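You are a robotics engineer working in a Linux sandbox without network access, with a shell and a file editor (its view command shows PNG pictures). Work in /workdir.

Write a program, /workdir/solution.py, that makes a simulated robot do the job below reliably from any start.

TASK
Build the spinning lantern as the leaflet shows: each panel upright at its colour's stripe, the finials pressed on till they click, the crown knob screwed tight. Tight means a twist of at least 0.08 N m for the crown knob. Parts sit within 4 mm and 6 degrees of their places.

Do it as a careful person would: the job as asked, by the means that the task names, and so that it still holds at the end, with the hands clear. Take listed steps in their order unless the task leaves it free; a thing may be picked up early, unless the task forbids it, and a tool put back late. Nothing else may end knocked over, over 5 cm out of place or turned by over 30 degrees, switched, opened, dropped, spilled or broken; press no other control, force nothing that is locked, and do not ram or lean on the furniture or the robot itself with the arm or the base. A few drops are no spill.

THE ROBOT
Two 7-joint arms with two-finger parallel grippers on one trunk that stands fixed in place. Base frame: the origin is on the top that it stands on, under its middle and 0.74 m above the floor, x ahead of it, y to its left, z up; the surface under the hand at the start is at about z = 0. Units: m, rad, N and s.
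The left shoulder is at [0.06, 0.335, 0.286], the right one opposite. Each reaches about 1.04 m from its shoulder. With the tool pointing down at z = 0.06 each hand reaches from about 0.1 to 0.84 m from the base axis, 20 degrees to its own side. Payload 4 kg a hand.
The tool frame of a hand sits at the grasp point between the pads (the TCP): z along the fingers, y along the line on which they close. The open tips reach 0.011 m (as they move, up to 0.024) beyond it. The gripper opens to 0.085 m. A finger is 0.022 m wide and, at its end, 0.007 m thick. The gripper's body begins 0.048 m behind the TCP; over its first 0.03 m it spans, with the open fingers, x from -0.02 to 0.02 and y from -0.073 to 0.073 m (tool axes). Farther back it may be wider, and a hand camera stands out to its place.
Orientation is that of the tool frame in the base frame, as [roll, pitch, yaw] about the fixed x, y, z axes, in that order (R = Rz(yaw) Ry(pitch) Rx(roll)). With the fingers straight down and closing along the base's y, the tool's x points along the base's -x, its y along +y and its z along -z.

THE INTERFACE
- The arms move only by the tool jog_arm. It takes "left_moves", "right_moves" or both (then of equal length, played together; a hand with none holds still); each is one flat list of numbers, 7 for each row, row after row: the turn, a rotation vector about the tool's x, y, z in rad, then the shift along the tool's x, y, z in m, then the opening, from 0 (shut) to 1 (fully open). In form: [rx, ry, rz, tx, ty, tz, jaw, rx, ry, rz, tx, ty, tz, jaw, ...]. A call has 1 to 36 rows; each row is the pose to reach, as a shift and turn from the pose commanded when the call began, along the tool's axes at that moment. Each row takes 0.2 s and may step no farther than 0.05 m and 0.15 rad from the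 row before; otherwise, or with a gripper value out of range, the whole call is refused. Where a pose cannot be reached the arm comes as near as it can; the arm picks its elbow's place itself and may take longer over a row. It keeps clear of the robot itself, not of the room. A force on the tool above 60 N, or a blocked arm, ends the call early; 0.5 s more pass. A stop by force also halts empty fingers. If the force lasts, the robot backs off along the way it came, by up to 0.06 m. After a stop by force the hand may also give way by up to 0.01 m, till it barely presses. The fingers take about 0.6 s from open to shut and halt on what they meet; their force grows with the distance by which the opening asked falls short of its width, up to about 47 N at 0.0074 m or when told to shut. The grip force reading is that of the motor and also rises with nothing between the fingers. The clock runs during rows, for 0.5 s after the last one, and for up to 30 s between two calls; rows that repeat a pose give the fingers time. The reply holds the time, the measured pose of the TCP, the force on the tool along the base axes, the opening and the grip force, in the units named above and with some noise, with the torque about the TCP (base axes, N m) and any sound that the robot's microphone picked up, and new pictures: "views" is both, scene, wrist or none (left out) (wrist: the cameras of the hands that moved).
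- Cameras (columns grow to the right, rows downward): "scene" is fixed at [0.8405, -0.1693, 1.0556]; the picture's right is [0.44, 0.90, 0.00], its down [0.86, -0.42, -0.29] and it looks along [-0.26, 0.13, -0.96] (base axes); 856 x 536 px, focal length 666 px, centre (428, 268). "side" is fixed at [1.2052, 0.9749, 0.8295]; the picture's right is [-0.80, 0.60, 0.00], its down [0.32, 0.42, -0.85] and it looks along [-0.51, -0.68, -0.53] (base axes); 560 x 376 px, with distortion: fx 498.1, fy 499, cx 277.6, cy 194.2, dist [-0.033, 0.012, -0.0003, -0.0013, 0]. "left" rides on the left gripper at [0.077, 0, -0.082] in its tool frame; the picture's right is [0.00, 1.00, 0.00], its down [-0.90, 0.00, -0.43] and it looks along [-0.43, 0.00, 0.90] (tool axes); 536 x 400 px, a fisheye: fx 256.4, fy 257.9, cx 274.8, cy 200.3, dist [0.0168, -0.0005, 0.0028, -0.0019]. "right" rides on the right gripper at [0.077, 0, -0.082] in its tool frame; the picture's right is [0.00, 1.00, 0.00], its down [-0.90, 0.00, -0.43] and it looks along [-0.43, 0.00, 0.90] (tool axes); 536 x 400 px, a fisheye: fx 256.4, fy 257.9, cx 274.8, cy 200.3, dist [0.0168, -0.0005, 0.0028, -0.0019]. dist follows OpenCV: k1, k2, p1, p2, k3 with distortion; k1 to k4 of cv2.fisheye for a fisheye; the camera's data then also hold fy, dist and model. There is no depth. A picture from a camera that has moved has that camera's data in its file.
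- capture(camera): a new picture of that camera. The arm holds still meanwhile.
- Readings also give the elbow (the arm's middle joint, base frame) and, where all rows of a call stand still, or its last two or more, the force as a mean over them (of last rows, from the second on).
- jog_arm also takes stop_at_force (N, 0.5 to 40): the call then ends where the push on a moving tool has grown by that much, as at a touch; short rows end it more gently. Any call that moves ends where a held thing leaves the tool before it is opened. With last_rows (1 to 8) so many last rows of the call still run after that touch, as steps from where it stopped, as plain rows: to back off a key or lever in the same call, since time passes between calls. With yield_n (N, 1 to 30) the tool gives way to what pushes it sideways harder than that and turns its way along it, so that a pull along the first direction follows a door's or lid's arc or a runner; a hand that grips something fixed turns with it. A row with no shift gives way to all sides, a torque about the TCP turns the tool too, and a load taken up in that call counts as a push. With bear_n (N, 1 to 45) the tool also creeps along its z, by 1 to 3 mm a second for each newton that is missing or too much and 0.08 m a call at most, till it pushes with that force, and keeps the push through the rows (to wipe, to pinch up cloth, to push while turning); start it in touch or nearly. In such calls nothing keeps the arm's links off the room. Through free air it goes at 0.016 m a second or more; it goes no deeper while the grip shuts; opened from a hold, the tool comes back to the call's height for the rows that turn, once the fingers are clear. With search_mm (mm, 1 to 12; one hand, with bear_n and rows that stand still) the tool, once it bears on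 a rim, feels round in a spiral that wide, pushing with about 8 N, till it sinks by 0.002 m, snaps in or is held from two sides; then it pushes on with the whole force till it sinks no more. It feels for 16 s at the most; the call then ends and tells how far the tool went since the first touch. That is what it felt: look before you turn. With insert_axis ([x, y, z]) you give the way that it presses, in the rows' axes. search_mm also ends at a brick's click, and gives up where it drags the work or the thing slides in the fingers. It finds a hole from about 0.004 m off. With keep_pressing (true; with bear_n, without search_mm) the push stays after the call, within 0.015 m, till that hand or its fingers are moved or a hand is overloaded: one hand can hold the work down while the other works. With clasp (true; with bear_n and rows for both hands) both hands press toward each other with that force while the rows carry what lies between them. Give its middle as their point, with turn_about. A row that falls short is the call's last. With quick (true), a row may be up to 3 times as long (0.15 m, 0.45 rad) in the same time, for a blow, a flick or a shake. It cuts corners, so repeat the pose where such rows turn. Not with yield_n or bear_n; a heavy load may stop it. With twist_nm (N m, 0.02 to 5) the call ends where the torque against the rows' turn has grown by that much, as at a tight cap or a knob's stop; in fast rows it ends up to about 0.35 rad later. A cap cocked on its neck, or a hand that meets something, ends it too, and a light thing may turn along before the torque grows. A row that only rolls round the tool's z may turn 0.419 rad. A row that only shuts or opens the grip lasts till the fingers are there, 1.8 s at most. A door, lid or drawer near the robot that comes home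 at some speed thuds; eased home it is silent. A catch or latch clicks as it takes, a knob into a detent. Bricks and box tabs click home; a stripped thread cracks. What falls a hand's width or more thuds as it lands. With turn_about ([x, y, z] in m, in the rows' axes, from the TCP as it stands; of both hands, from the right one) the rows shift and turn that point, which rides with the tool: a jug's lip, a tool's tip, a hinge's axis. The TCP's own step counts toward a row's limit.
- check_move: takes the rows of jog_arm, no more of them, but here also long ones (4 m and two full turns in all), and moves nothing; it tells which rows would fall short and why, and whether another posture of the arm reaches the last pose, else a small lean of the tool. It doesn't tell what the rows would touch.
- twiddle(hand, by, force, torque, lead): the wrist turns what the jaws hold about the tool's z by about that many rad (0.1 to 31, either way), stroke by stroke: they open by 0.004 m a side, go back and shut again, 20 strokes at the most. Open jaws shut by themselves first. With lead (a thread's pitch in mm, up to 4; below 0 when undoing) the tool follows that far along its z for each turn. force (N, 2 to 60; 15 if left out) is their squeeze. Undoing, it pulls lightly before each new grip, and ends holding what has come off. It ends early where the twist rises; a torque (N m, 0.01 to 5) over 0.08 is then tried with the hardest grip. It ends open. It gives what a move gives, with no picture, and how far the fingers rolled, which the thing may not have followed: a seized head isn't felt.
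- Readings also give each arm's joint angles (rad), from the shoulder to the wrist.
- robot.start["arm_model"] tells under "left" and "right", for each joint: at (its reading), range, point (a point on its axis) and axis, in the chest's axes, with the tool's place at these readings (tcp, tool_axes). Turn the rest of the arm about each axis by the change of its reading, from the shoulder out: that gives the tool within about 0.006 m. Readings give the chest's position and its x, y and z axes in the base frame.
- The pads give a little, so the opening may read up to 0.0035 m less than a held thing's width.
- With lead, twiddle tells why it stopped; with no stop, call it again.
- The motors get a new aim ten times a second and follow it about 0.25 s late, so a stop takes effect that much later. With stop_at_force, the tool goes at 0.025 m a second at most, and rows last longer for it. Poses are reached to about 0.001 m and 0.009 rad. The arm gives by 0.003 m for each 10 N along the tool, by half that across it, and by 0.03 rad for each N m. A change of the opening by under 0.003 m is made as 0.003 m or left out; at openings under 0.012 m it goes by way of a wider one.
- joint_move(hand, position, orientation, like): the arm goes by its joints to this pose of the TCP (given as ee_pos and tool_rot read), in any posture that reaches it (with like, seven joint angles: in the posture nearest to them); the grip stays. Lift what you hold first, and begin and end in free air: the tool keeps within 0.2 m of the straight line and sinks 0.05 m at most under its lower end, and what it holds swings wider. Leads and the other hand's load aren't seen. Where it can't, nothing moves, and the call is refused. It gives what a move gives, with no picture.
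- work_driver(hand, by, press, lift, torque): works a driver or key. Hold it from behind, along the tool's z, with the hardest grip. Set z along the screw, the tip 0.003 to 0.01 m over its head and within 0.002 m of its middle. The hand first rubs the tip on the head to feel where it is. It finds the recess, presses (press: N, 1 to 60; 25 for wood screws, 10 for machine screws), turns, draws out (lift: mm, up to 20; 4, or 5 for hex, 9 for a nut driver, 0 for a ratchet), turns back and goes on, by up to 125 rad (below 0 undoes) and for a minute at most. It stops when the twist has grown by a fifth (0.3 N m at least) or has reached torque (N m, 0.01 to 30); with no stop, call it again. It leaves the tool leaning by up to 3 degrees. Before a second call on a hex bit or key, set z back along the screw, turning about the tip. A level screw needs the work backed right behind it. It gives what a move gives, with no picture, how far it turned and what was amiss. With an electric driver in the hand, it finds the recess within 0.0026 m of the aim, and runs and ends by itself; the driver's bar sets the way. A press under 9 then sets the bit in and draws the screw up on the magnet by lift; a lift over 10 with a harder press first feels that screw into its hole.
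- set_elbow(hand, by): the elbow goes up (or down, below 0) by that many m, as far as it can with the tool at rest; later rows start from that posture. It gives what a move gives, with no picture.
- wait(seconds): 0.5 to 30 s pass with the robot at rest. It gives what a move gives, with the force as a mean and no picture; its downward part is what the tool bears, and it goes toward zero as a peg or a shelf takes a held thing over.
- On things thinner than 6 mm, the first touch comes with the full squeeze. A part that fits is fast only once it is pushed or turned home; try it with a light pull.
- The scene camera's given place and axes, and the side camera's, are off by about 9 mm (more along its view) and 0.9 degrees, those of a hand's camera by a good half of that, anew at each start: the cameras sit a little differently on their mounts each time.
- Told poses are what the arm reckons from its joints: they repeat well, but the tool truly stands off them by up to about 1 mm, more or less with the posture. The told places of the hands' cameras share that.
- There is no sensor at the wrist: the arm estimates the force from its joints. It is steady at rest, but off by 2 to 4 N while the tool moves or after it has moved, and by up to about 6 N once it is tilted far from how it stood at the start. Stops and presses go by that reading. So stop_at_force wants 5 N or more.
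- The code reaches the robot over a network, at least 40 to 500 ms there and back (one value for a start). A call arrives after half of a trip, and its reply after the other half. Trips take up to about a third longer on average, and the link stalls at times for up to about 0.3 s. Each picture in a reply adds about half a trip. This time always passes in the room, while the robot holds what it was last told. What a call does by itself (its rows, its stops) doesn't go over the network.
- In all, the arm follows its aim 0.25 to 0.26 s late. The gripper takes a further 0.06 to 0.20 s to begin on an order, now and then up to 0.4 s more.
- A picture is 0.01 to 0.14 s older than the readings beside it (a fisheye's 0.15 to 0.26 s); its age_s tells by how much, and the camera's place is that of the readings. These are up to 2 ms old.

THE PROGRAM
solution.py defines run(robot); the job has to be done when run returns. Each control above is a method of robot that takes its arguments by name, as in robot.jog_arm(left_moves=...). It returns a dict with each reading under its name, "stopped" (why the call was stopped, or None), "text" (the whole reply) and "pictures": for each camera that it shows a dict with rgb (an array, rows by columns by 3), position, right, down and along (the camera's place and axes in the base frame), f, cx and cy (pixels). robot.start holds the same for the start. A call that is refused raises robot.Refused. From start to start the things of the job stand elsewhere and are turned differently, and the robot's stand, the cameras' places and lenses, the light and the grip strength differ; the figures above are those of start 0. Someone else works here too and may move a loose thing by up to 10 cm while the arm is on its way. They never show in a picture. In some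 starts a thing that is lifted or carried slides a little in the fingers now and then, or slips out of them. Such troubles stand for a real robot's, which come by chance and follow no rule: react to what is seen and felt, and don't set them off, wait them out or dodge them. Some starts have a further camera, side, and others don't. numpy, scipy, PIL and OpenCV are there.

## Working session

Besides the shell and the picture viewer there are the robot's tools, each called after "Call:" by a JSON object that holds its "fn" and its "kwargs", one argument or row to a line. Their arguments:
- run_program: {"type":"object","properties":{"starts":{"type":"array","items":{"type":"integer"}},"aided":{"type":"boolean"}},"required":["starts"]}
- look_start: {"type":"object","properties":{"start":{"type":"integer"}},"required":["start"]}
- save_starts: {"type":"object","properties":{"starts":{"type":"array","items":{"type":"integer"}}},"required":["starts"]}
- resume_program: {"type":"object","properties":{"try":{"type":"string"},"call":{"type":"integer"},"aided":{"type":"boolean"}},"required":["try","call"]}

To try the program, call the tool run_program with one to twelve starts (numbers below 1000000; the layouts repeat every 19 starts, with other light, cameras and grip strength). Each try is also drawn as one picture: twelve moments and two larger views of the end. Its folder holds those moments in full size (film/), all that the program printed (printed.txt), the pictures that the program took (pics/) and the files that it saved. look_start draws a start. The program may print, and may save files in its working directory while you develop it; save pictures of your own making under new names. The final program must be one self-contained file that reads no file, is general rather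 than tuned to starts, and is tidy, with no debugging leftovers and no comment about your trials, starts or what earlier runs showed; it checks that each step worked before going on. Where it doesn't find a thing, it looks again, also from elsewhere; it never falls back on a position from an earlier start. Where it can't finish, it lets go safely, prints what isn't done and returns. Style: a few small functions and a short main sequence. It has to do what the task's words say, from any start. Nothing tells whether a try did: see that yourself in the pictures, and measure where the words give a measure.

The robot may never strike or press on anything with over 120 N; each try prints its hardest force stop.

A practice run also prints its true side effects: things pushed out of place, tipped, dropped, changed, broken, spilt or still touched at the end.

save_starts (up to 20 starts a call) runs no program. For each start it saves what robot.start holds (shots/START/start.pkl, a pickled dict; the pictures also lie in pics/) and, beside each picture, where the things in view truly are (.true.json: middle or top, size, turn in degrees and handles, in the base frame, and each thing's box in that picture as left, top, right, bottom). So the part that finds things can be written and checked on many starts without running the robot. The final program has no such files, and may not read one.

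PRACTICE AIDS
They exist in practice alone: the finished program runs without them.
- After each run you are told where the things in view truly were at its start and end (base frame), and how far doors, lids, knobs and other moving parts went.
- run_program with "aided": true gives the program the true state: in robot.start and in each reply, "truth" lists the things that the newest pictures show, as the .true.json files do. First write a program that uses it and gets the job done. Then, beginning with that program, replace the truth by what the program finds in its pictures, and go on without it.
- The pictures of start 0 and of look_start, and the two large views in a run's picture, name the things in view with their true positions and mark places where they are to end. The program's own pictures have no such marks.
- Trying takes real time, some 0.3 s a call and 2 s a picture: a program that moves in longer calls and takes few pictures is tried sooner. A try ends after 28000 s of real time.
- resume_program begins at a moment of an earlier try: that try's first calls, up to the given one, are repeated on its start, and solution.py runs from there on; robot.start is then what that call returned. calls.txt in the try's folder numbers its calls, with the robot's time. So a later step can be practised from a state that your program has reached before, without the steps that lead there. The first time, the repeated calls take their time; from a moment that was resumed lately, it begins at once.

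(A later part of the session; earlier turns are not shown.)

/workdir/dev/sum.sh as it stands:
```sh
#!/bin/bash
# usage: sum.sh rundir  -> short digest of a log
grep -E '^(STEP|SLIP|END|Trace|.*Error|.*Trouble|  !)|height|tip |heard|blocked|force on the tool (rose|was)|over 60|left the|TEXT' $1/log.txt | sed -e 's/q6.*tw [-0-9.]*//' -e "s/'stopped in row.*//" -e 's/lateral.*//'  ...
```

Call:
{"fn": "run_program", "kwargs": {
  "starts": [92,94,95,98,99,100,101,102,103,104,105,106]
}}

```text
start 92: the program ran to its end; ended at 1291 s after 481 calls; force stops 0; side effects: none; picture: runs/033_start92/film.png
truly, at the start (base frame, m): lantern plinth middle [0.499, 0.002, 0.013], turned 103.0 degrees; battery tea light middle [0.648, -0.403, 0.011], turned -113.0 degrees; battery tea light middle [0.705, -0.23, 0.015], turned -89.0 degrees; lantern spindle middle [0.563, 0.162, 0.068], turned 89.0 degrees; picture drum middle [0.582, -0.141, 0.028], turned -16.0 degrees; vane wheel middle [0.486, -0.153, 0.018], turned 159.0 degrees; grooved post middle [0.667, 0.16, 0.082], turned 89.0 degrees; grooved post middle [0.615, 0.161, 0.082], turned 89.0 degrees; grooved post middle [0.511, 0.163, 0.082], turned 89.0 degrees; grooved post middle [0.459, 0.165, 0.082], turned 89.0 degrees; red lantern panel middle [0.648, -0.318, 0.061], turned 89.0 degrees; yellow lantern panel middle [0.59, -0.318, 0.061], turned 89.0 degrees; green lantern panel middle [0.532, -0.317, 0.061], turned 89.0 degrees; blue lantern panel middle [0.474, -0.316, 0.061], turned 89.0 degrees; roof frame middle [0.483, 0.337, 0.023], turned 104.0 degrees; corner finial middle [0.656, 0.224, 0.016], turned -94.0 degrees
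truly, at the end (base frame, m): lantern plinth middle [0.499, 0.002, 0.013], turned 102.0 degrees; battery tea light middle [0.493, 0.03, 0.029], turned -43.0 degrees; battery tea light middle [0.505, -0.025, 0.029], turned 0.0 degrees; lantern spindle middle [0.499, 0.002, 0.068], turned 25.0 degrees; picture drum middle [0.5, 0.003, 0.091], turned -66.0 degrees; vane wheel middle [0.499, 0.002, 0.121], turned 174.0 degrees; grooved post middle [0.434, 0.045, 0.081], turned 11.0 degrees; grooved post middle [0.541, 0.068, 0.081], turned 102.0 degrees; grooved post middle [0.565, -0.04, 0.081], turned 104.0 degrees; grooved post middle [0.457, -0.063, 0.081], turned 13.0 degrees; red lantern panel middle [0.553, 0.015, 0.079], turned 102.0 degrees; yellow lantern panel middle [0.488, 0.057, 0.079], turned 12.0 degrees; green lantern panel middle [0.445, -0.009, 0.079], turned 102.0 degrees; blue lantern panel middle [0.511, -0.052, 0.079], turned 12.0 degrees; roof frame middle [0.499, 0.003, 0.151], turned 102.0 degrees; corner finial middle [0.541, 0.068, 0.153], turned 84.0 degrees

start 94: the program ran to its end; ended at 1148 s after 465 calls; force stops 0; side effects: none; picture: runs/033_start94/film.png
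truly, at the start (base frame, m): lantern plinth middle [0.493, 0.022, 0.013], turned 101.0 degrees; battery tea light middle [0.622, -0.217, 0.019], turned -172.0 degrees; battery tea light middle [0.559, -0.233, 0.019], turned 95.0 degrees; lantern spindle middle [0.565, 0.17, 0.068], turned 90.0 degrees; picture drum middle [0.649, -0.082, 0.02], turned -4.0 degrees; vane wheel middle [0.505, -0.148, 0.018], turned 44.0 degrees; grooved post middle [0.669, 0.17, 0.082], turned 90.0 degrees; grooved post middle [0.617, 0.17, 0.082], turned 90.0 degrees; grooved post middle [0.513, 0.17, 0.082], turned 90.0 degrees; grooved post middle [0.461, 0.17, 0.082], turned 90.0 degrees; red lantern panel middle [0.65, -0.325, 0.061], turned 90.0 degrees; yellow lantern panel middle [0.592, -0.325, 0.061], turned 90.0 degrees; green lantern panel middle [0.534, -0.325, 0.061], turned 90.0 degrees; blue lantern panel middle [0.476, -0.325, 0.061], turned 90.0 degrees; roof frame middle [0.466, 0.333, 0.023], turned 87.0 degrees; corner finial middle [0.67, 0.23, 0.019], turned 90.0 degrees
truly, at the end (base frame, m): lantern plinth middle [0.493, 0.022, 0.013], turned 100.0 degrees; battery tea light middle [0.489, 0.05, 0.029], turned 134.0 degrees; battery tea light middle [0.498, -0.005, 0.029], turned -103.0 degrees; lantern spindle middle [0.493, 0.022, 0.068], turned 25.0 degrees; picture drum middle [0.493, 0.023, 0.091], turned 19.0 degrees; vane wheel middle [0.494, 0.022, 0.121], turned 64.0 degrees; grooved post middle [0.43, 0.067, 0.081], turned 11.0 degrees; grooved post middle [0.448, -0.041, 0.081], turned 10.0 degrees; grooved post middle [0.556, -0.023, 0.081], turned 9.0 degrees; grooved post middle [0.538, 0.086, 0.081], turned 100.0 degrees; red lantern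 panel middle [0.548, 0.031, 0.079], turned 99.0 degrees; yellow lantern panel middle [0.485, 0.077, 0.079], turned 9.0 degrees; green lantern panel middle [0.439, 0.014, 0.079], turned 99.0 degrees; blue lantern panel middle [0.502, -0.032, 0.079], turned 9.0 degrees; roof frame middle [0.493, 0.023, 0.151], turned 100.0 degrees; corner finial middle [0.556, -0.023, 0.153], turned 98.0 degrees

start 95: the program ran to its end; ended at 1135 s after 453 calls; force stops 0; side effects: none; picture: runs/033_start95/film.png
truly, at the start (base frame, m): lantern plinth middle [0.578, -0.002, 0.013], turned -10.0 degrees; battery tea light middle [0.665, -0.22, 0.019], turned 90.0 degrees; battery tea light middle [0.707, -0.144, 0.015], turned 28.0 degrees; lantern spindle middle [0.534, 0.158, 0.068], turned 89.0 degrees; picture drum middle [0.588, -0.147, 0.028], turned -58.0 degrees; vane wheel middle [0.487, -0.19, 0.018], turned 90.0 degrees; grooved post middle [0.638, 0.156, 0.082], turned 89.0 degrees; grooved post middle [0.586, 0.157, 0.082], turned 89.0 degrees; grooved post middle [0.482, 0.16, 0.082], turned 89.0 degrees; grooved post middle [0.43, 0.161, 0.082], turned 89.0 degrees; red lantern panel middle [0.65, -0.325, 0.061], turned 90.0 degrees; yellow lantern panel middle [0.592, -0.325, 0.061], turned 90.0 degrees; green lantern panel middle [0.534, -0.325, 0.061], turned 90.0 degrees; blue lantern panel middle [0.476, -0.325, 0.061], turned 90.0 degrees; roof frame middle [0.482, 0.391, 0.023], turned -143.0 degrees; corner finial middle [0.641, 0.216, 0.019], turned 89.0 degrees
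truly, at the end (base frame, m): lantern plinth middle [0.578, -0.002, 0.013], turned -10.0 degrees; battery tea light middle [0.607, -0.006, 0.029], turned 174.0 degrees; battery tea light middle [0.551, 0.003, 0.029], turned 10.0 degrees; lantern spindle middle [0.578, -0.002, 0.068], turned 11.0 degrees; picture drum middle [0.578, -0.002, 0.091], turned -68.0 degrees; vane wheel middle [0.578, -0.002, 0.121], turned 145.0 degrees; grooved post middle [0.623, -0.066, 0.081], turned 79.0 degrees; grooved post middle [0.642, 0.042, 0.081], turned 80.0 degrees; grooved post middle [0.534, 0.062, 0.081], turned 80.0 degrees; grooved post middle [0.515, -0.047, 0.081], turned 81.0 degrees; red lantern panel middle [0.568, -0.056, 0.079], turned -10.0 degrees; yellow lantern panel middle [0.633, -0.012, 0.079], turned -100.0 degrees; green lantern panel middle [0.587, 0.052, 0.079], turned 170.0 degrees; blue lantern panel middle [0.524, 0.008, 0.079], turned 80.0 degrees; roof frame middle [0.578, -0.002, 0.151], turned 80.0 degrees; corner finial middle [0.623, -0.066, 0.153], turned 96.0 degrees

start 98: the program ran to its end; ended at 1171 s after 499 calls; force stops 0; side effects: none; picture: runs/033_start98/film.png
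truly, at the start (base frame, m): lantern plinth middle [0.555, 0.004, 0.013], turned 25.0 degrees; battery tea light middle [0.678, -0.187, 0.019], turned -101.0 degrees; battery tea light middle [0.705, -0.293, 0.016], turned 168.0 degrees; lantern spindle middle [0.565, 0.17, 0.068], turned 90.0 degrees; picture drum middle [0.581, -0.187, 0.028], turned 94.0 degrees; vane wheel middle [0.476, -0.166, 0.018], turned -178.0 degrees; grooved post middle [0.669, 0.17, 0.082], turned 90.0 degrees; grooved post middle [0.617, 0.17, 0.082], turned 90.0 degrees; grooved post middle [0.513, 0.17, 0.082], turned 90.0 degrees; grooved post middle [0.461, 0.17, 0.082], turned 90.0 degrees; red lantern panel middle [0.653, -0.317, 0.061], turned 94.0 degrees; yellow lantern panel middle [0.595, -0.321, 0.061], turned 94.0 degrees; green lantern panel middle [0.537, -0.325, 0.061], turned 94.0 degrees; blue lantern panel middle [0.479, -0.328, 0.061], turned 94.0 degrees; roof frame middle [0.503, 0.294, 0.023], turned 63.0 degrees; corner finial middle [0.67, 0.23, 0.019], turned 90.0 degrees
truly, at the end (base frame, m): lantern plinth middle [0.556, 0.004, 0.013], turned 25.0 degrees; battery tea light middle [0.582, 0.016, 0.029], turned -82.0 degrees; battery tea light middle [0.531, -0.008, 0.029], turned -175.0 degrees; lantern spindle middle [0.556, 0.004, 0.068], turned -150.0 degrees; picture drum middle [0.556, 0.004, 0.091], turned 93.0 degrees; vane wheel middle [0.556, 0.004, 0.121], turned -118.0 degrees; grooved post middle [0.629, -0.023, 0.081], turned 24.0 degrees; grooved post middle [0.529, -0.069, 0.081], turned 25.0 degrees; grooved post middle [0.483, 0.031, 0.081], turned 25.0 degrees; grooved post middle [0.582, 0.077, 0.081], turned 25.0 degrees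; red lantern panel middle [0.578, -0.046, 0.079], turned -156.0 degrees; yellow lantern panel middle [0.606, 0.027, 0.079], turned 114.0 degrees; green lantern panel middle [0.533, 0.054, 0.079], turned -156.0 degrees; blue lantern panel middle [0.505, -0.019, 0.079], turned -66.0 degrees; roof frame middle [0.555, 0.004, 0.151], turned 25.0 degrees; corner finial middle [0.529, -0.069, 0.153], turned 69.0 degrees

start 99: the program ran to its end; ended at 1234 s after 494 calls; force stops 0; side effects: none; picture: runs/033_start99/film.png
truly, at the start (base frame, m): lantern plinth middle [0.502, 0.002, 0.013], turned 179.0 degrees; battery tea light middle [0.681, -0.216, 0.019], turned -13.0 degrees; battery tea light middle [0.693, -0.388, 0.019], turned -105.0 degrees; lantern spindle middle [0.563, 0.162, 0.068], turned 97.0 degrees; picture drum middle [0.637, -0.044, 0.02], turned -147.0 degrees; vane wheel middle [0.487, -0.19, 0.018], turned 90.0 degrees; grooved post middle [0.666, 0.174, 0.082], turned 97.0 degrees; grooved post middle [0.615, 0.168, 0.082], turned 97.0 degrees; grooved post middle [0.511, 0.156, 0.082], turned 97.0 degrees; grooved post middle [0.46, 0.15, 0.082], turned 97.0 degrees; red lantern panel middle [0.65, -0.325, 0.061], turned 90.0 degrees; yellow lantern panel middle [0.592, -0.325, 0.061], turned 90.0 degrees; green lantern panel middle [0.534, -0.325, 0.061], turned 90.0 degrees; blue lantern panel middle [0.476, -0.325, 0.061], turned 90.0 degrees; roof frame middle [0.491, 0.299, 0.023], turned 97.0 degrees; corner finial middle [0.639, 0.234, 0.016], turned -116.0 degrees
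truly, at the end (base frame, m): lantern plinth middle [0.502, 0.002, 0.013], turned 179.0 degrees; battery tea light middle [0.474, 0.003, 0.029], turned 11.0 degrees; battery tea light middle [0.53, 0.001, 0.029], turned -46.0 degrees; lantern spindle middle [0.502, 0.002, 0.068], turned 24.0 degrees; picture drum middle [0.502, 0.002, 0.091], turned -125.0 degrees; vane wheel middle [0.502, 0.002, 0.121], turned 110.0 degrees; grooved post middle [0.556, -0.054, 0.081], turned 0.0 degrees; grooved post middle [0.558, 0.056, 0.081], turned 89.0 degrees; grooved post middle [0.448, 0.059, 0.081], turned 89.0 degrees; grooved post middle [0.446, -0.052, 0.081], turned 91.0 degrees; red lantern panel middle [0.503, 0.057, 0.079], turned 179.0 degrees; yellow lantern panel middle [0.447, 0.004, 0.079], turned 88.0 degrees; green lantern panel middle [0.5, -0.053, 0.079], turned -2.0 degrees; blue lantern panel middle [0.557, 0.001, 0.079], turned 88.0 degrees; roof frame middle [0.503, 0.002, 0.151], turned 88.0 degrees; corner finial middle [0.558, 0.056, 0.153], turned 85.0 degrees

start 100: the program ran to its end; ended at 1179 s after 489 calls; force stops 0; side effects: none; picture: runs/033_start100/film.png
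truly, at the start (base frame, m): lantern plinth middle [0.606, 0.013, 0.013], turned 74.0 degrees; battery tea light middle [0.665, -0.22, 0.019], turned 90.0 degrees; battery tea light middle [0.665, -0.158, 0.019], turned 90.0 degrees; lantern spindle middle [0.556, 0.171, 0.068], turned 89.0 degrees; picture drum middle [0.581, -0.176, 0.028], turned -149.0 degrees; vane wheel middle [0.479, -0.149, 0.018], turned 95.0 degrees; grooved post middle [0.66, 0.169, 0.082], turned 89.0 degrees; grooved post middle [0.608, 0.17, 0.082], turned 89.0 degrees; grooved post middle [0.504, 0.172, 0.082], turned 89.0 degrees; grooved post middle [0.452, 0.173, 0.082], turned 89.0 degrees; red lantern panel middle [0.65, -0.325, 0.061], turned 90.0 degrees; yellow lantern panel middle [0.592, -0.325, 0.061], turned 90.0 degrees; green lantern panel middle [0.534, -0.325, 0.061], turned 90.0 degrees; blue lantern panel middle [0.476, -0.325, 0.061], turned 90.0 degrees; roof frame middle [0.504, 0.317, 0.023], turned 89.0 degrees; corner finial middle [0.635, 0.221, 0.016], turned 26.0 degrees
truly, at the end (base frame, m): lantern plinth middle [0.606, 0.013, 0.013], turned 74.0 degrees; battery tea light middle [0.598, -0.014, 0.029], turned -169.0 degrees; battery tea light middle [0.614, 0.04, 0.029], turned 33.0 degrees; lantern spindle middle [0.605, 0.013, 0.068], turned 29.0 degrees; picture drum middle [0.605, 0.013, 0.091], turned -143.0 degrees; vane wheel middle [0.606, 0.013, 0.121], turned 169.0 degrees; grooved post middle [0.643, -0.056, 0.081], turned 74.0 degrees; grooved post middle [0.674, 0.05, 0.081], turned 73.0 degrees; grooved post middle [0.568, 0.081, 0.081], turned 74.0 degrees; grooved post middle [0.537, -0.025, 0.081], turned 74.0 degrees; red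 lantern panel middle [0.658, -0.004, 0.079], turned -107.0 degrees; yellow lantern panel middle [0.621, 0.065, 0.079], turned 163.0 degrees; green lantern panel middle [0.553, 0.029, 0.079], turned 73.0 degrees; blue lantern panel middle [0.589, -0.04, 0.079], turned 163.0 degrees; roof frame middle [0.605, 0.012, 0.151], turned 74.0 degrees; corner finial middle [0.537, -0.025, 0.153], turned 55.0 degrees

start 101: the program ran to its end; ended at 1205 s after 464 calls; force stops 0; side effects: none; picture: runs/033_start101/film.png
truly, at the start (base frame, m): lantern plinth middle [0.556, 0.081, 0.013], turned 177.0 degrees; battery tea light middle [0.704, -0.33, 0.016], turned 43.0 degrees; battery tea light middle [0.567, -0.186, 0.019], turned 36.0 degrees; lantern spindle middle [0.565, 0.22, 0.068], turned 90.0 degrees; picture drum middle [0.592, -0.118, 0.028], turned 161.0 degrees; vane wheel middle [0.463, -0.113, 0.018], turned -22.0 degrees; grooved post middle [0.669, 0.22, 0.082], turned 90.0 degrees; grooved post middle [0.617, 0.22, 0.082], turned 90.0 degrees; grooved post middle [0.513, 0.22, 0.082], turned 90.0 degrees; grooved post middle [0.461, 0.22, 0.082], turned 90.0 degrees; red lantern panel middle [0.65, -0.275, 0.061], turned 90.0 degrees; yellow lantern panel middle [0.592, -0.275, 0.061], turned 90.0 degrees; green lantern panel middle [0.534, -0.275, 0.061], turned 90.0 degrees; blue lantern panel middle [0.476, -0.275, 0.061], turned 90.0 degrees; roof frame middle [0.544, 0.434, 0.023], turned -85.0 degrees; corner finial middle [0.67, 0.28, 0.019], turned 90.0 degrees
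truly, at the end (base frame, m): lantern plinth middle [0.556, 0.081, 0.013], turned 177.0 degrees; battery tea light middle [0.584, 0.081, 0.029], turned 45.0 degrees; battery tea light middle [0.528, 0.083, 0.029], turned -94.0 degrees; lantern spindle middle [0.556, 0.082, 0.068], turned 77.0 degrees; picture drum middle [0.556, 0.082, 0.091], turned -174.0 degrees; vane wheel middle [0.556, 0.081, 0.121], turned -71.0 degrees; grooved post middle [0.503, 0.139, 0.081], turned 88.0 degrees; grooved post middle [0.609, 0.024, 0.081], turned 88.0 degrees; grooved post middle [0.498, 0.029, 0.081], turned 88.0 degrees; grooved post middle [0.613, 0.134, 0.081], turned 88.0 degrees; red lantern panel middle [0.558, 0.137, 0.079], turned 178.0 degrees; yellow lantern panel middle [0.5, 0.085, 0.079], turned -93.0 degrees; green lantern panel middle [0.553, 0.026, 0.079], turned 178.0 degrees; blue lantern panel middle [0.611, 0.08, 0.079], turned -92.0 degrees; roof frame middle [0.556, 0.082, 0.151], turned -92.0 degrees; corner finial middle [0.614, 0.134, 0.153], turned 81.0 degrees

start 102: the program ran to its end; ended at 1168 s after 454 calls; force stops 0; side effects: none; picture: runs/033_start102/film.png
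truly, at the start (base frame, m): lantern plinth middle [0.534, 0.061, 0.013], turned -23.0 degrees; battery tea light middle [0.697, -0.208, 0.016], turned -35.0 degrees; battery tea light middle [0.683, -0.116, 0.019], turned 99.0 degrees; lantern spindle middle [0.555, 0.222, 0.068], turned 91.0 degrees; picture drum middle [0.581, -0.139, 0.028], turned 90.0 degrees; vane wheel middle [0.46, -0.111, 0.018], turned 47.0 degrees; grooved post middle [0.659, 0.223, 0.082], turned 91.0 degrees; grooved post middle [0.607, 0.223, 0.082], turned 91.0 degrees; grooved post middle [0.503, 0.221, 0.082], turned 91.0 degrees; grooved post middle [0.451, 0.221, 0.082], turned 91.0 degrees; red lantern panel middle [0.644, -0.274, 0.061], turned 90.0 degrees; yellow lantern panel middle [0.586, -0.274, 0.061], turned 90.0 degrees; green lantern panel middle [0.528, -0.273, 0.061], turned 90.0 degrees; blue lantern panel middle [0.47, -0.273, 0.061], turned 90.0 degrees; roof frame middle [0.472, 0.377, 0.023], turned -151.0 degrees; corner finial middle [0.66, 0.283, 0.019], turned 91.0 degrees
truly, at the end (base frame, m): lantern plinth middle [0.534, 0.061, 0.013], turned -23.0 degrees; battery tea light middle [0.509, 0.072, 0.029], turned -32.0 degrees; battery tea light middle [0.56, 0.05, 0.029], turned 144.0 degrees; lantern spindle middle [0.534, 0.06, 0.068], turned 106.0 degrees; picture drum middle [0.534, 0.06, 0.091], turned 102.0 degrees; vane wheel middle [0.533, 0.061, 0.121], turned 60.0 degrees; grooved post middle [0.505, 0.133, 0.081], turned 67.0 degrees; grooved post middle [0.562, -0.012, 0.081], turned 68.0 degrees; grooved post middle [0.606, 0.09, 0.081], turned 68.0 degrees; grooved post middle [0.461, 0.032, 0.081], turned 66.0 degrees; red lantern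 panel middle [0.511, 0.01, 0.079], turned -24.0 degrees; yellow lantern panel middle [0.585, 0.039, 0.079], turned -113.0 degrees; green lantern panel middle [0.556, 0.112, 0.079], turned 157.0 degrees; blue lantern panel middle [0.483, 0.083, 0.079], turned 66.0 degrees; roof frame middle [0.533, 0.061, 0.151], turned 157.0 degrees; corner finial middle [0.562, -0.012, 0.153], turned 92.0 degrees

start 103: the program ran to its end; ended at 1103 s after 460 calls; force stops 0; side effects: none; picture: runs/033_start103/film.png
truly, at the start (base frame, m): lantern plinth middle [0.513, 0.113, 0.013], turned -86.0 degrees; battery tea light middle [0.678, -0.061, 0.019], turned -95.0 degrees; battery tea light middle [0.69, -0.174, 0.019], turned -96.0 degrees; lantern spindle middle [0.565, 0.27, 0.068], turned 90.0 degrees; picture drum middle [0.644, 0.002, 0.02], turned 96.0 degrees; vane wheel middle [0.523, -0.085, 0.018], turned 88.0 degrees; grooved post middle [0.669, 0.27, 0.082], turned 90.0 degrees; grooved post middle [0.617, 0.27, 0.082], turned 90.0 degrees; grooved post middle [0.513, 0.27, 0.082], turned 90.0 degrees; grooved post middle [0.461, 0.27, 0.082], turned 90.0 degrees; red lantern panel middle [0.65, -0.225, 0.061], turned 90.0 degrees; yellow lantern panel middle [0.592, -0.225, 0.061], turned 90.0 degrees; green lantern panel middle [0.534, -0.225, 0.061], turned 90.0 degrees; blue lantern panel middle [0.476, -0.225, 0.061], turned 90.0 degrees; roof frame middle [0.488, 0.456, 0.023], turned 19.0 degrees; corner finial middle [0.652, 0.332, 0.016], turned 1.0 degrees
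truly, at the end (base frame, m): lantern plinth middle [0.513, 0.113, 0.013], turned -86.0 degrees; battery tea light middle [0.515, 0.084, 0.029], turned -67.0 degrees; battery tea light middle [0.511, 0.141, 0.029], turned 90.0 degrees; lantern spindle middle [0.513, 0.113, 0.068], turned 31.0 degrees; picture drum middle [0.513, 0.113, 0.091], turned 93.0 degrees; vane wheel middle [0.513, 0.112, 0.121], turned 85.0 degrees; grooved post middle [0.455, 0.164, 0.081], turned 4.0 degrees; grooved post middle [0.572, 0.061, 0.081], turned 95.0 degrees; grooved post middle [0.462, 0.054, 0.081], turned 94.0 degrees; grooved post middle [0.565, 0.171, 0.081], turned 94.0 degrees; red lantern panel middle [0.459, 0.11, 0.079], turned -87.0 degrees; yellow lantern panel middle [0.516, 0.058, 0.079], turned 4.0 degrees; green lantern panel middle [0.568, 0.116, 0.079], turned -86.0 degrees; blue lantern panel middle [0.509, 0.168, 0.079], turned -177.0 degrees; roof frame middle [0.513, 0.113, 0.151], turned 4.0 degrees; corner finial middle [0.455, 0.164, 0.153], turned 105.0 degrees

start 104: the program ran to its end; ended at 1176 s after 495 calls; force stops 0; side effects: none; picture: runs/033_start104/film.png
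truly, at the start (base frame, m): lantern plinth middle [0.503, 0.075, 0.013], turned -84.0 degrees; battery tea light middle [0.683, -0.069, 0.019], turned -29.0 degrees; battery tea light middle [0.706, -0.256, 0.015], turned -27.0 degrees; lantern spindle middle [0.565, 0.27, 0.068], turned 90.0 degrees; picture drum middle [0.614, -0.062, 0.028], turned -177.0 degrees; vane wheel middle [0.487, -0.09, 0.018], turned 90.0 degrees; grooved post middle [0.669, 0.27, 0.082], turned 90.0 degrees; grooved post middle [0.617, 0.27, 0.082], turned 90.0 degrees; grooved post middle [0.513, 0.27, 0.082], turned 90.0 degrees; grooved post middle [0.461, 0.27, 0.082], turned 90.0 degrees; red lantern panel middle [0.65, -0.225, 0.061], turned 90.0 degrees; yellow lantern panel middle [0.592, -0.225, 0.061], turned 90.0 degrees; green lantern panel middle [0.534, -0.225, 0.061], turned 90.0 degrees; blue lantern panel middle [0.476, -0.225, 0.061], turned 90.0 degrees; roof frame middle [0.455, 0.416, 0.023], turned -100.0 degrees; corner finial middle [0.663, 0.318, 0.016], turned -44.0 degrees
truly, at the end (base frame, m): lantern plinth middle [0.503, 0.075, 0.013], turned -84.0 degrees; battery tea light middle [0.507, 0.048, 0.029], turned -12.0 degrees; battery tea light middle [0.5, 0.103, 0.029], turned 17.0 degrees; lantern spindle middle [0.503, 0.075, 0.068], turned 38.0 degrees; picture drum middle [0.503, 0.075, 0.091], turned -108.0 degrees; vane wheel middle [0.503, 0.074, 0.121], turned 43.0 degrees; grooved post middle [0.442, 0.124, 0.081], turned 6.0 degrees; grooved post middle [0.563, 0.026, 0.081], turned 97.0 degrees; grooved post middle [0.454, 0.014, 0.081], turned 6.0 degrees; grooved post middle [0.552, 0.136, 0.081], turned 98.0 degrees; red lantern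 panel middle [0.448, 0.07, 0.079], turned 96.0 degrees; yellow lantern panel middle [0.508, 0.02, 0.079], turned 5.0 degrees; green lantern panel middle [0.558, 0.081, 0.079], turned -84.0 degrees; blue lantern panel middle [0.497, 0.13, 0.079], turned -174.0 degrees; roof frame middle [0.502, 0.075, 0.151], turned -174.0 degrees; corner finial middle [0.442, 0.124, 0.153], turned 108.0 degrees

start 105: the program ran to its end; ended at 1504 s after 529 calls; force stops 0; side effects: none; picture: runs/033_start105/film.png
truly, at the start (base frame, m): lantern plinth middle [0.552, 0.107, 0.013], turned -82.0 degrees; battery tea light middle [0.712, -0.179, 0.014], turned 100.0 degrees; battery tea light middle [0.665, -0.058, 0.019], turned 90.0 degrees; lantern spindle middle [0.556, 0.269, 0.068], turned 93.0 degrees; picture drum middle [0.587, -0.09, 0.028], turned 90.0 degrees; vane wheel middle [0.482, -0.052, 0.018], turned -124.0 degrees; grooved post middle [0.66, 0.275, 0.082], turned 93.0 degrees; grooved post middle [0.608, 0.272, 0.082], turned 93.0 degrees; grooved post middle [0.504, 0.267, 0.082], turned 93.0 degrees; grooved post middle [0.452, 0.264, 0.082], turned 93.0 degrees; red lantern panel middle [0.65, -0.225, 0.061], turned 90.0 degrees; yellow lantern panel middle [0.592, -0.225, 0.061], turned 90.0 degrees; green lantern panel middle [0.534, -0.225, 0.061], turned 90.0 degrees; blue lantern panel middle [0.476, -0.225, 0.061], turned 90.0 degrees; roof frame middle [0.459, 0.475, 0.023], turned 71.0 degrees; corner finial middle [0.658, 0.335, 0.019], turned 93.0 degrees
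truly, at the end (base frame, m): lantern plinth middle [0.552, 0.107, 0.013], turned -83.0 degrees; battery tea light middle [0.55, 0.134, 0.029], turned -174.0 degrees; battery tea light middle [0.557, 0.079, 0.029], turned 98.0 degrees; lantern spindle middle [0.552, 0.107, 0.068], turned 106.0 degrees; picture drum middle [0.552, 0.108, 0.091], turned 83.0 degrees; vane wheel middle [0.551, 0.108, 0.121], turned -55.0 degrees; grooved post middle [0.491, 0.154, 0.081], turned 97.0 degrees; grooved post middle [0.614, 0.06, 0.081], turned 97.0 degrees; grooved post middle [0.505, 0.046, 0.081], turned 97.0 degrees; grooved post middle [0.6, 0.169, 0.081], turned 97.0 degrees; red lantern panel middle [0.664, -0.246, 0.061], turned 83.0 degrees; yellow lantern panel middle [0.606, -0.239, 0.061], turned 83.0 degrees; green lantern panel middle [0.622, -0.02, 0.007], turned 2.0 degrees; blue lantern panel middle [0.546, 0.162, 0.079], turned -173.0 degrees; roof frame middle [0.459, 0.475, 0.023], turned 71.0 degrees; corner finial middle [0.658, 0.335, 0.019], turned 93.0 degrees
Not done: the green panel could not be picked up

start 106: the program ran to its end; ended at 1243 s after 527 calls; force stops 0; side effects: none; picture: runs/033_start106/film.png
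truly, at the start (base frame, m): lantern plinth middle [0.51, 0.009, 0.013], turned 100.0 degrees; battery tea light middle [0.705, -0.267, 0.016], turned 1.0 degrees; battery tea light middle [0.706, -0.137, 0.015], turned 19.0 degrees; lantern spindle middle [0.556, 0.171, 0.068], turned 88.0 degrees; picture drum middle [0.621, -0.138, 0.028], turned -76.0 degrees; vane wheel middle [0.492, -0.16, 0.018], turned -145.0 degrees; grooved post middle [0.66, 0.168, 0.082], turned 88.0 degrees; grooved post middle [0.608, 0.17, 0.082], turned 88.0 degrees; grooved post middle [0.504, 0.173, 0.082], turned 88.0 degrees; grooved post middle [0.452, 0.174, 0.082], turned 88.0 degrees; red lantern panel middle [0.65, -0.325, 0.061], turned 90.0 degrees; yellow lantern panel middle [0.592, -0.325, 0.061], turned 90.0 degrees; green lantern panel middle [0.534, -0.325, 0.061], turned 90.0 degrees; blue lantern panel middle [0.476, -0.325, 0.061], turned 90.0 degrees; roof frame middle [0.456, 0.361, 0.023], turned 15.0 degrees; corner finial middle [0.624, 0.24, 0.016], turned -129.0 degrees
truly, at the end (base frame, m): lantern plinth middle [0.51, 0.009, 0.013], turned 100.0 degrees; battery tea light middle [0.515, -0.019, 0.029], turned 108.0 degrees; battery tea light middle [0.506, 0.037, 0.029], turned 107.0 degrees; lantern spindle middle [0.51, 0.009, 0.068], turned 23.0 degrees; picture drum middle [0.51, 0.009, 0.091], turned -140.0 degrees; vane wheel middle [0.51, 0.009, 0.121], turned -115.0 degrees; grooved post middle [0.447, 0.054, 0.081], turned 10.0 degrees; grooved post middle [0.573, -0.036, 0.081], turned 11.0 degrees; grooved post middle [0.465, -0.054, 0.081], turned 12.0 degrees; grooved post middle [0.555, 0.072, 0.081], turned 101.0 degrees; red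 lantern panel middle [0.565, 0.019, 0.079], turned -81.0 degrees; yellow lantern panel middle [0.501, 0.064, 0.079], turned 9.0 degrees; green lantern panel middle [0.456, 0.001, 0.079], turned 99.0 degrees; blue lantern panel middle [0.519, -0.046, 0.079], turned 9.0 degrees; roof frame middle [0.51, 0.01, 0.151], turned 10.0 degrees; corner finial middle [0.465, -0.054, 0.153], turned 62.0 degrees
```

```bash
cd /workdir; cat dev/digest.sh; dev/digest.sh 033 150 | head -120
```

```text
#!/bin/bash
# usage: digest.sh RUN [width]
for r in /workdir/runs/$(printf %03d $((10#$1)))_*; do echo "== $(basename $r) $(cat $r/printed.txt | tr '\n' ' ')"; /workdir/dev/sum.sh $r ${2:-150} | grep -vE '^STEP [0-9]+ [a-z ]+ #[0-9]+ \|   height -?[0-2]\.[0-9] ( \|   tip at -?[01]\.[0-9])?$' | grep -vE '^$|^END' | sed -e 's/ *TEXT fingers rolled: \([0-9.]*\) | strokes: [0-9]*/ roll \1/' -e 's/| stopped: the twist at the wrist rose to the torque asked for/TIGHT/' -e 's/ \[[-0-9., ]*\]$//' | awk '/^ +roll/{printf "%s",$0;next}{printf "\n%s",$0}'; echo; done
== 033_start100 

STEP 13 roof frame #303
       l #309 play7  t 633.6 p [0.5042 0.3171 0.0711] err [-0.0 0.0 0.0 | 0.0 -0.0 -0.0] gap 0.0176 0.0 F [ 0.   0.9 -0.1]  stopped in row 5 (left hand):
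     ! grab failed
     ! not sighted or grabbed |   height -0.5  roll 15.533 roll 12.566 roll 9.652 TIGHT
   END wall 2585
== 033_start101 
 roll 15.708 roll 12.566 roll 8.762 TIGHT
   END wall 2637
== 033_start102 

STEP 1 tea light #74 |   height -3.3 
STEP 12 red panel #276
       r #282 play10  t 622.5 p [ 0.6375 -0.2906  0.1581] err [0.0 -0.0 -0.0 | 0.0 -0.0 -0.0] gap 0.0 32.4 F [ 1.  -2.1  1.3]  stopped in row 9 (right ha
     ! grab failed
     ! not sighted or grabbed |   height 0.1  roll 16.057 roll 12.566 roll 8.762 TIGHT
   END wall 2487
== 033_start103 

STEP 1 tea light #77
         TEXT left hand out of reach, approached as far as the arm can: row 9 (row 9: joint 4 at its end (1 is at the shoulder); short by 0.013 m and 0.1 |   height 0.7  roll 16.057 roll 12.566 roll 8.762 TIGHT
   END wall 2428
== 033_start104 
 roll 16.232 roll 12.566 roll 8.762 TIGHT
   END wall 2496
== 033_start105 Not done: the green panel could not be picked up 

STEP 10 green panel #233
       r #243 play21  t 521.1 p [ 0.5236 -0.0532  0.1686] err [-0.0 0.0 0.0 | 0.0 0.0 -0.0] gap 0.0 34.1 F [ 0.  -0.3  0.3]  stopped in row 7 (right hand
   SLIP green panel [523.6 -53.2 168.6 | -180.0 0.5 0.4]
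     ! grab failed
     ! not sighted or grabbed
     ! grab failed
     ! not sighted or grabbed
         TEXT right joints allow a turn about the tool's z of: [3.84, -2.967]
         TEXT right joints allow a turn about the tool's z of: [3.84, -2.967]
     ! not sighted or grabbed
     ! grab failed
     ! not sighted or grabbed
       l #336 play36 s8 t 860.8 p [ 0.5964 -0.0732  0.2077] err [-0.0 0.0 0.0 | -0.0 0.0 0.0] gap 0.0148 0.0 F [ 2.6 -0.8 -1.2]  stopped in row 12 (left 
     ! grab failed
     ! not sighted or grabbed
     ! grab failed
     ! not sighted or grabbed
     ! grab failed
     ! not sighted or grabbed
       l #379 play36 s8 t 1001.9 p [ 0.619  -0.0533  0.2138] err [0.0 0.0 0.0 | -0.0 -0.0 0.0] gap 0.0148 0.0 F [ 2.7  0.1 -2.1]  stopped in row 12 (left
     ! grab failed
     ! not sighted or grabbed
     ! grab failed
     ! not sighted or grabbed
     ! grab failed
     ! not sighted or grabbed
     ! grab failed
     ! not sighted or grabbed
     ! grab failed
     ! not sighted or grabbed
     ! grab failed
     ! not sighted or grabbed
     ! grab failed
     ! not sighted or grabbed
     ! grab failed
     ! not sighted or grabbed
     ! grab failed
     ! not sighted or grabbed
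     ! grab failed
     ! not sighted or grabbed
       l #518 play36 s8 t 1467.2 p [ 0.5826 -0.0533  0.1883] err [0.0 0.0 -0.0 | 0.0 0.0 -0.0] gap 0.0152 0.1 F [ 2.8 -1.4 -2.6]  stopped in row 14 (left
     ! grab failed
     ! not sighted or grabbed
   END wall 2793
== 033_start106 

STEP 5 post #152 |   height 13.9 
     ! caught; now height 14.4 |   height -0.4 
STEP 14 finial #334
     ! not sighted or grabbed |   height 1.9  |   tip at -0.0 roll 15.882 roll 12.566 roll 8.762 TIGHT
   END wall 2628
== 033_start92 

STEP 3 drum #113 |   height -3.8 
STEP 6 post #170 |   height 14.9 
     ! caught; now height 15.0 |   height -0.1 
STEP 18 crown knob #439
     ! not sighted or grabbed
       l #453 play8  t 1059.5 p [0.5513 0.3579 0.0708] err [-0.0 0.0 0.0 | -0.0 -0.0 0.0] gap 0.0201 0.1 F [ 0.9 -0.2 -0.5]  stopped in row 5 (left hand)
     ! grab failed
     ! not sighted or grabbed |   height 1.1  roll 16.057 roll 12.566 roll 8.587 TIGHT
   END wall 2724
== 033_start94 

STEP 17 finial #380
       l #388 play14  t 817.0 p [0.6396 0.3628 0.0836] err [-0.0 0.0 0.0 | -0.0 -0.0 0.0] gap 0.0087 0.0 F [-0.1 -1.2  2.3]  stopped in row 12 (left hand
   SLIP finial [639.6 362.8 83.6 | 97.7 -97.7 45.0] |   height 2.1  |   tip at 1.1 roll 16.057 roll 12.566 roll 8.762 TIGHT
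   END wall 2481
== 033_start95 
 roll 15.533 roll 12.566 roll 9.652 TIGHT
   END wall 2549
== 033_start98 

STEP 5 post #149 |   height 13.5 
     ! caught; now height 14.1 |   height 13.7 
     ! caught; now height 14.2 |   height 14.3 
     ! caught; now height 14.8 |   height -1.0  roll 15.533 roll 12.741 roll 9.442 TIGHT
   END wall 2656
== 033_start99 

STEP 3 drum #110 |   height 54.6 
     ! caught; now height 55.2 |   height -0.6 
STEP 13 roof frame #314
     ! grab failed
     ! not sighted or grabbed |   height -0.6  roll 16.057 roll 12.566 roll 8.587 TIGHT
   END wall 2745
```

```bash
cd /workdir && grep -n "DRAG\|^found green\|SLIP\|^PICK green\|HANDOVER\|fit sight green" runs/033_start105/log.txt | cut -c1-200 | sed -e 's/hold \[[^]]*\]//' | head -70
```

```text
75:found green panel [535.4 -224.3 8.0 | 0.1 -2.1 0.0] 0.89
416:PICK green panel right cost 2.54 grip [-0.0 -15.4 94.7 | 116.4 116.4 -20.5] open 15 own 0.9  at [535.4 -224.3 8.0 | 0.1 -2.1 0.0] goal [605.6 113.9 25.7 |
420:  fit sight green panel v65 sup 0.92/118 d [-0.9 -1.5 0.0 | -0.2 0.5 0.0] at [534.5 -225.8 8.0 | -0.1 -1.6 0.1]
429:SLIP green panel [523.6 -53.2 168.6 | -180.0 0.5 0.4]
439:found green panel [560.0 -47.5 11.5 | -49.5 69.1 65.6] 0
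440:PICK green panel left cost 14.42 grip [-18.4 51.7 22.5 | 25.9 87.3 -25.9] open 23 own 3.4  at [560.0 -47.5 12.9 | -49.5 69.1 65.6] goal False
445:  fit sight green panel v69 sup 0.79/241 d [0.3 -2.0 0.6 | 0.2 0.9 -0.0] at [562.1 -47.4 12.6 | -50.0 69.9 65.2]
466:found green panel [574.2 -49.1 11.6 | -68.8 -54.4 -79.7] 0
467:PICK green panel left cost 13.53 grip [18.4 -51.7 22.5 | -108.5 32.2 108.5] open 23 own 3.4  at [574.2 -49.1 12.1 | -68.8 -54.4 -79.7] goal False
472:  fit sight green panel v73 sup 0.78/239 d [-0.4 1.7 0.7 | -0.3 -0.8 -0.0] at [576.0 -48.7 11.8 | -69.6 -54.7 -79.5]
493:found green panel [589.2 -51.6 11.1 | -66.8 -56.9 -77.5] 0
494:PICK green panel left cost 21.20 grip [6.9 0.0 83.3 | -92.8 -92.8 50.4] open 54 own 1.4  at [589.2 -51.6 11.4 | -66.8 -56.9 -77.5] goal False
495:DRAG right cost 9.93 [ 70.7107 -70.7107  -0.    ]
509:found green panel [604.1 -64.8 10.8 | -64.3 -60.5 -73.9] 0
510:PICK green panel left cost 21.34 grip [6.9 0.0 83.3 | -92.8 -92.8 50.4] open 54 own 1.4  at [604.1 -64.8 10.7 | -64.3 -60.5 -73.9] goal False
511:DRAG right cost 13.36 [ 53.033 -53.033  -0.   ]
526:found green panel [620.0 -75.0 13.3 | -72.0 -74.5 -64.9] 0
527:PICK green panel left cost 21.82 grip [0.0 21.0 85.4 | 127.3 127.3 -0.0] open 15 own 0.0  at [620.0 -75.0 12.2 | -72.0 -74.5 -64.9] goal False
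531:  fit sight green panel v83 sup 0.00/0 d [-0.0 0.0 0.0 | 0.0 0.0 -0.0] at [620.0 -75.0 12.2 | -72.0 -74.5 -64.9]
543:found green panel [620.1 -75.0 12.4 | -72.2 -73.9 -64.4] 0
544:PICK green panel left cost 21.82 grip [0.0 21.0 85.4 | 127.3 127.3 -0.0] open 15 own 0.0  at [620.1 -75.0 12.7 | -72.2 -73.9 -64.4] goal False
548:  fit sight green panel v87 sup 0.00/0 d [0.0 0.0 0.0 | 0.0 0.0 -0.0] at [620.1 -75.0 12.7 | -72.2 -73.9 -64.4]
565:found green panel [619.6 -75.4 11.7 | -72.0 -73.9 -64.8] 0
566:PICK green panel left cost 21.83 grip [-0.0 -21.0 85.4 | 127.3 127.3 -0.0] open 15 own 0.0  at [619.6 -75.4 11.9 | -72.0 -73.9 -64.8] goal False
570:  fit sight green panel v91 sup 0.00/0 d [0.0 0.0 -0.0 | -0.0 -0.0 -0.0] at [619.6 -75.4 11.9 | -72.0 -73.9 -64.8]
587:found green panel [619.7 -75.7 12.6 | -71.9 -73.8 -64.9] 0
588:PICK green panel right cost 21.97 grip [7.6 -33.7 52.5 | -31.3 -86.0 -31.3] open 43 own 1.8  at [619.7 -75.7 11.6 | -71.9 -73.8 -64.9] goal False
592:  fit sight green panel v95 sup 0.96/300 d [-0.5 3.0 -3.5 | -0.1 0.0 0.1] at [622.8 -79.1 11.4 | -72.0 -73.6 -65.0]
611:found green panel [619.4 -76.1 12.5 | -74.5 72.0 68.2] 0
612:PICK green panel left cost 22.06 grip [-6.9 -0.0 83.3 | -92.8 92.8 -50.4] open 54 own 1.4  at [619.4 -76.1 10.7 | -74.5 72.0 68.2] goal False
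616:  fit sight green panel v99 sup 0.97/273 d [0.1 -1.7 -0.2 | 0.1 -0.1 0.1] at [621.1 -76.2 10.6 | -74.3 72.1 68.3]
634:found green panel [619.5 -75.6 13.0 | -72.3 -74.5 -64.6] 0
635:PICK green panel left cost 22.14 grip [0.0 0.0 104.4 | 127.3 127.3 -0.0] open 15 own 0.3  at [619.5 -75.6 12.9 | -72.3 -74.5 -64.6] goal False
639:  fit sight green panel v103 sup 0.00/0 d [-0.0 0.0 -0.0 | -0.0 -0.0 0.0] at [619.5 -75.6 12.9 | -72.3 -74.5 -64.6]
656:found green panel [619.5 -75.7 9.0 | -71.5 -72.8 -64.8] 0
657:PICK green panel left cost 22.17 grip [4.6 0.0 101.3 | -113.4 -113.4 25.1] open 22 own 0.5  at [619.5 -75.7 10.7 | -71.5 -72.8 -64.8] goal False
661:  fit sight green panel v107 sup 0.97/255 d [-0.2 0.9 -0.8 | -0.3 -0.1 -0.2] at [620.4 -76.5 10.5 | -71.7 -72.9 -65.2]
679:found green panel [619.7 -75.8 12.6 | -72.0 -73.6 -64.7] 0
680:PICK green panel right cost 22.25 grip [7.6 -33.7 82.5 | -31.3 -86.0 -31.3] open 43 own 2.1  at [619.7 -75.8 11.9 | -72.0 -73.6 -64.7] goal False
684:  fit sight green panel v111 sup 0.92/235 d [-0.4 1.6 -2.8 | -0.2 -0.1 0.3] at [621.4 -78.6 11.7 | -72.4 -73.3 -64.6]
702:found green panel [619.7 -75.7 12.0 | -71.9 -74.0 -64.9] 0
703:PICK green panel right cost 22.31 grip [11.0 -51.8 52.5 | -39.0 -83.7 -39.0] open 24 own 1.8  at [619.7 -75.7 11.9 | -71.9 -74.0 -64.9] goal False
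707:  fit sight green panel v115 sup 0.94/291 d [-0.5 4.5 -3.2 | -0.1 0.1 0.1] at [624.3 -78.7 11.7 | -72.0 -73.9 -65.0]
725:found green panel [619.8 -75.3 13.0 | -74.9 72.6 68.3] 0
726:PICK green panel right cost 22.34 grip [-7.6 33.7 22.5 | 104.1 -37.9 104.1] open 43 own 2.1  at [619.8 -75.3 12.1 | -74.9 72.6 68.3] goal False
730:  fit sight green panel v119 sup 0.96/334 d [0.6 -3.1 -3.2 | 0.3 -0.1 0.1] at [623.1 -78.5 11.8 | -74.5 72.8 68.3]
749:found green panel [620.0 -75.3 12.8 | -71.9 -74.1 -64.9] 0
750:PICK green panel left cost 22.36 grip [13.0 0.0 102.8 | -97.5 -97.5 45.5] open 30 own 1.4  at [620.0 -75.3 12.0 | -71.9 -74.1 -64.9] goal False
754:  fit sight green panel v123 sup 0.93/257 d [-0.5 1.1 -0.8 | -0.1 0.3 0.0] at [621.1 -76.1 11.5 | -71.8 -73.8 -65.1]
772:found green panel [619.7 -75.2 12.4 | -72.2 -73.9 -64.5] 0
773:PICK green panel left cost 22.38 grip [6.9 30.0 83.3 | -92.8 -92.8 50.4] open 54 own 1.7  at [619.7 -75.2 12.4 | -72.2 -73.9 -64.5] goal False
777:  fit sight green panel v127 sup 0.94/267 d [-0.6 1.6 -0.4 | -0.1 0.2 -0.1] at [621.3 -75.7 11.9 | -72.0 -73.7 -64.8]
794:found green panel [619.9 -75.4 13.1 | -75.1 72.7 68.0] 0
795:PICK green panel right cost 22.37 grip [-6.9 0.0 21.7 | -44.4 44.4 -81.8] open 54 own 2.8  at [619.9 -75.4 12.5 | -75.1 72.7 68.0] goal False
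798:  fit sight green panel v131 sup 0.89/318 d [0.4 0.1 0.5 | 0.0 0.1 0.5] at [619.8 -74.9 12.1 | -75.0 73.2 68.3]
815:found green panel [622.7 -72.0 12.6 | -72.2 -74.4 -64.3] 0
816:PICK green panel left cost 22.38 grip [6.9 -30.0 83.3 | -92.8 -92.8 50.4] open 54 own 1.7  at [622.7 -72.0 13.0 | -72.2 -74.4 -64.3] goal False
820:  fit sight green panel v135 sup 0.93/284 d [-0.5 1.5 -0.3 | -0.1 0.3 0.0] at [624.3 -72.3 12.4 | -72.0 -74.1 -64.5]
838:found green panel [622.5 -71.9 12.1 | -72.1 -74.4 -64.4] 0
839:PICK green panel left cost 22.42 grip [0.0 30.0 104.4 | 127.3 127.3 -0.0] open 15 own 0.6  at [622.5 -71.9 12.8 | -72.1 -74.4 -64.4] goal False
843:  fit sight green panel v139 sup 0.00/0 d [0.0 0.0 -0.0 | -0.0 0.0 -0.0] at [622.5 -71.9 12.8 | -72.1 -74.4 -64.4]
861:found green panel [622.5 -72.2 12.1 | -71.4 -73.7 -64.8] 0
862:PICK green panel left cost 22.43 grip [0.0 -30.0 104.4 | 127.3 127.3 -0.0] open 15 own 0.6  at [622.5 -72.2 11.1 | -71.4 -73.7 -64.8] goal False
866:  fit sight green panel v143 sup 0.00/0 d [0.0 0.0 0.0 | 0.0 0.0 0.0] at [622.5 -72.2 11.1 | -71.4 -73.7 -64.8]
883:found green panel [622.4 -72.1 12.4 | -72.0 -74.0 -64.5] 0
```

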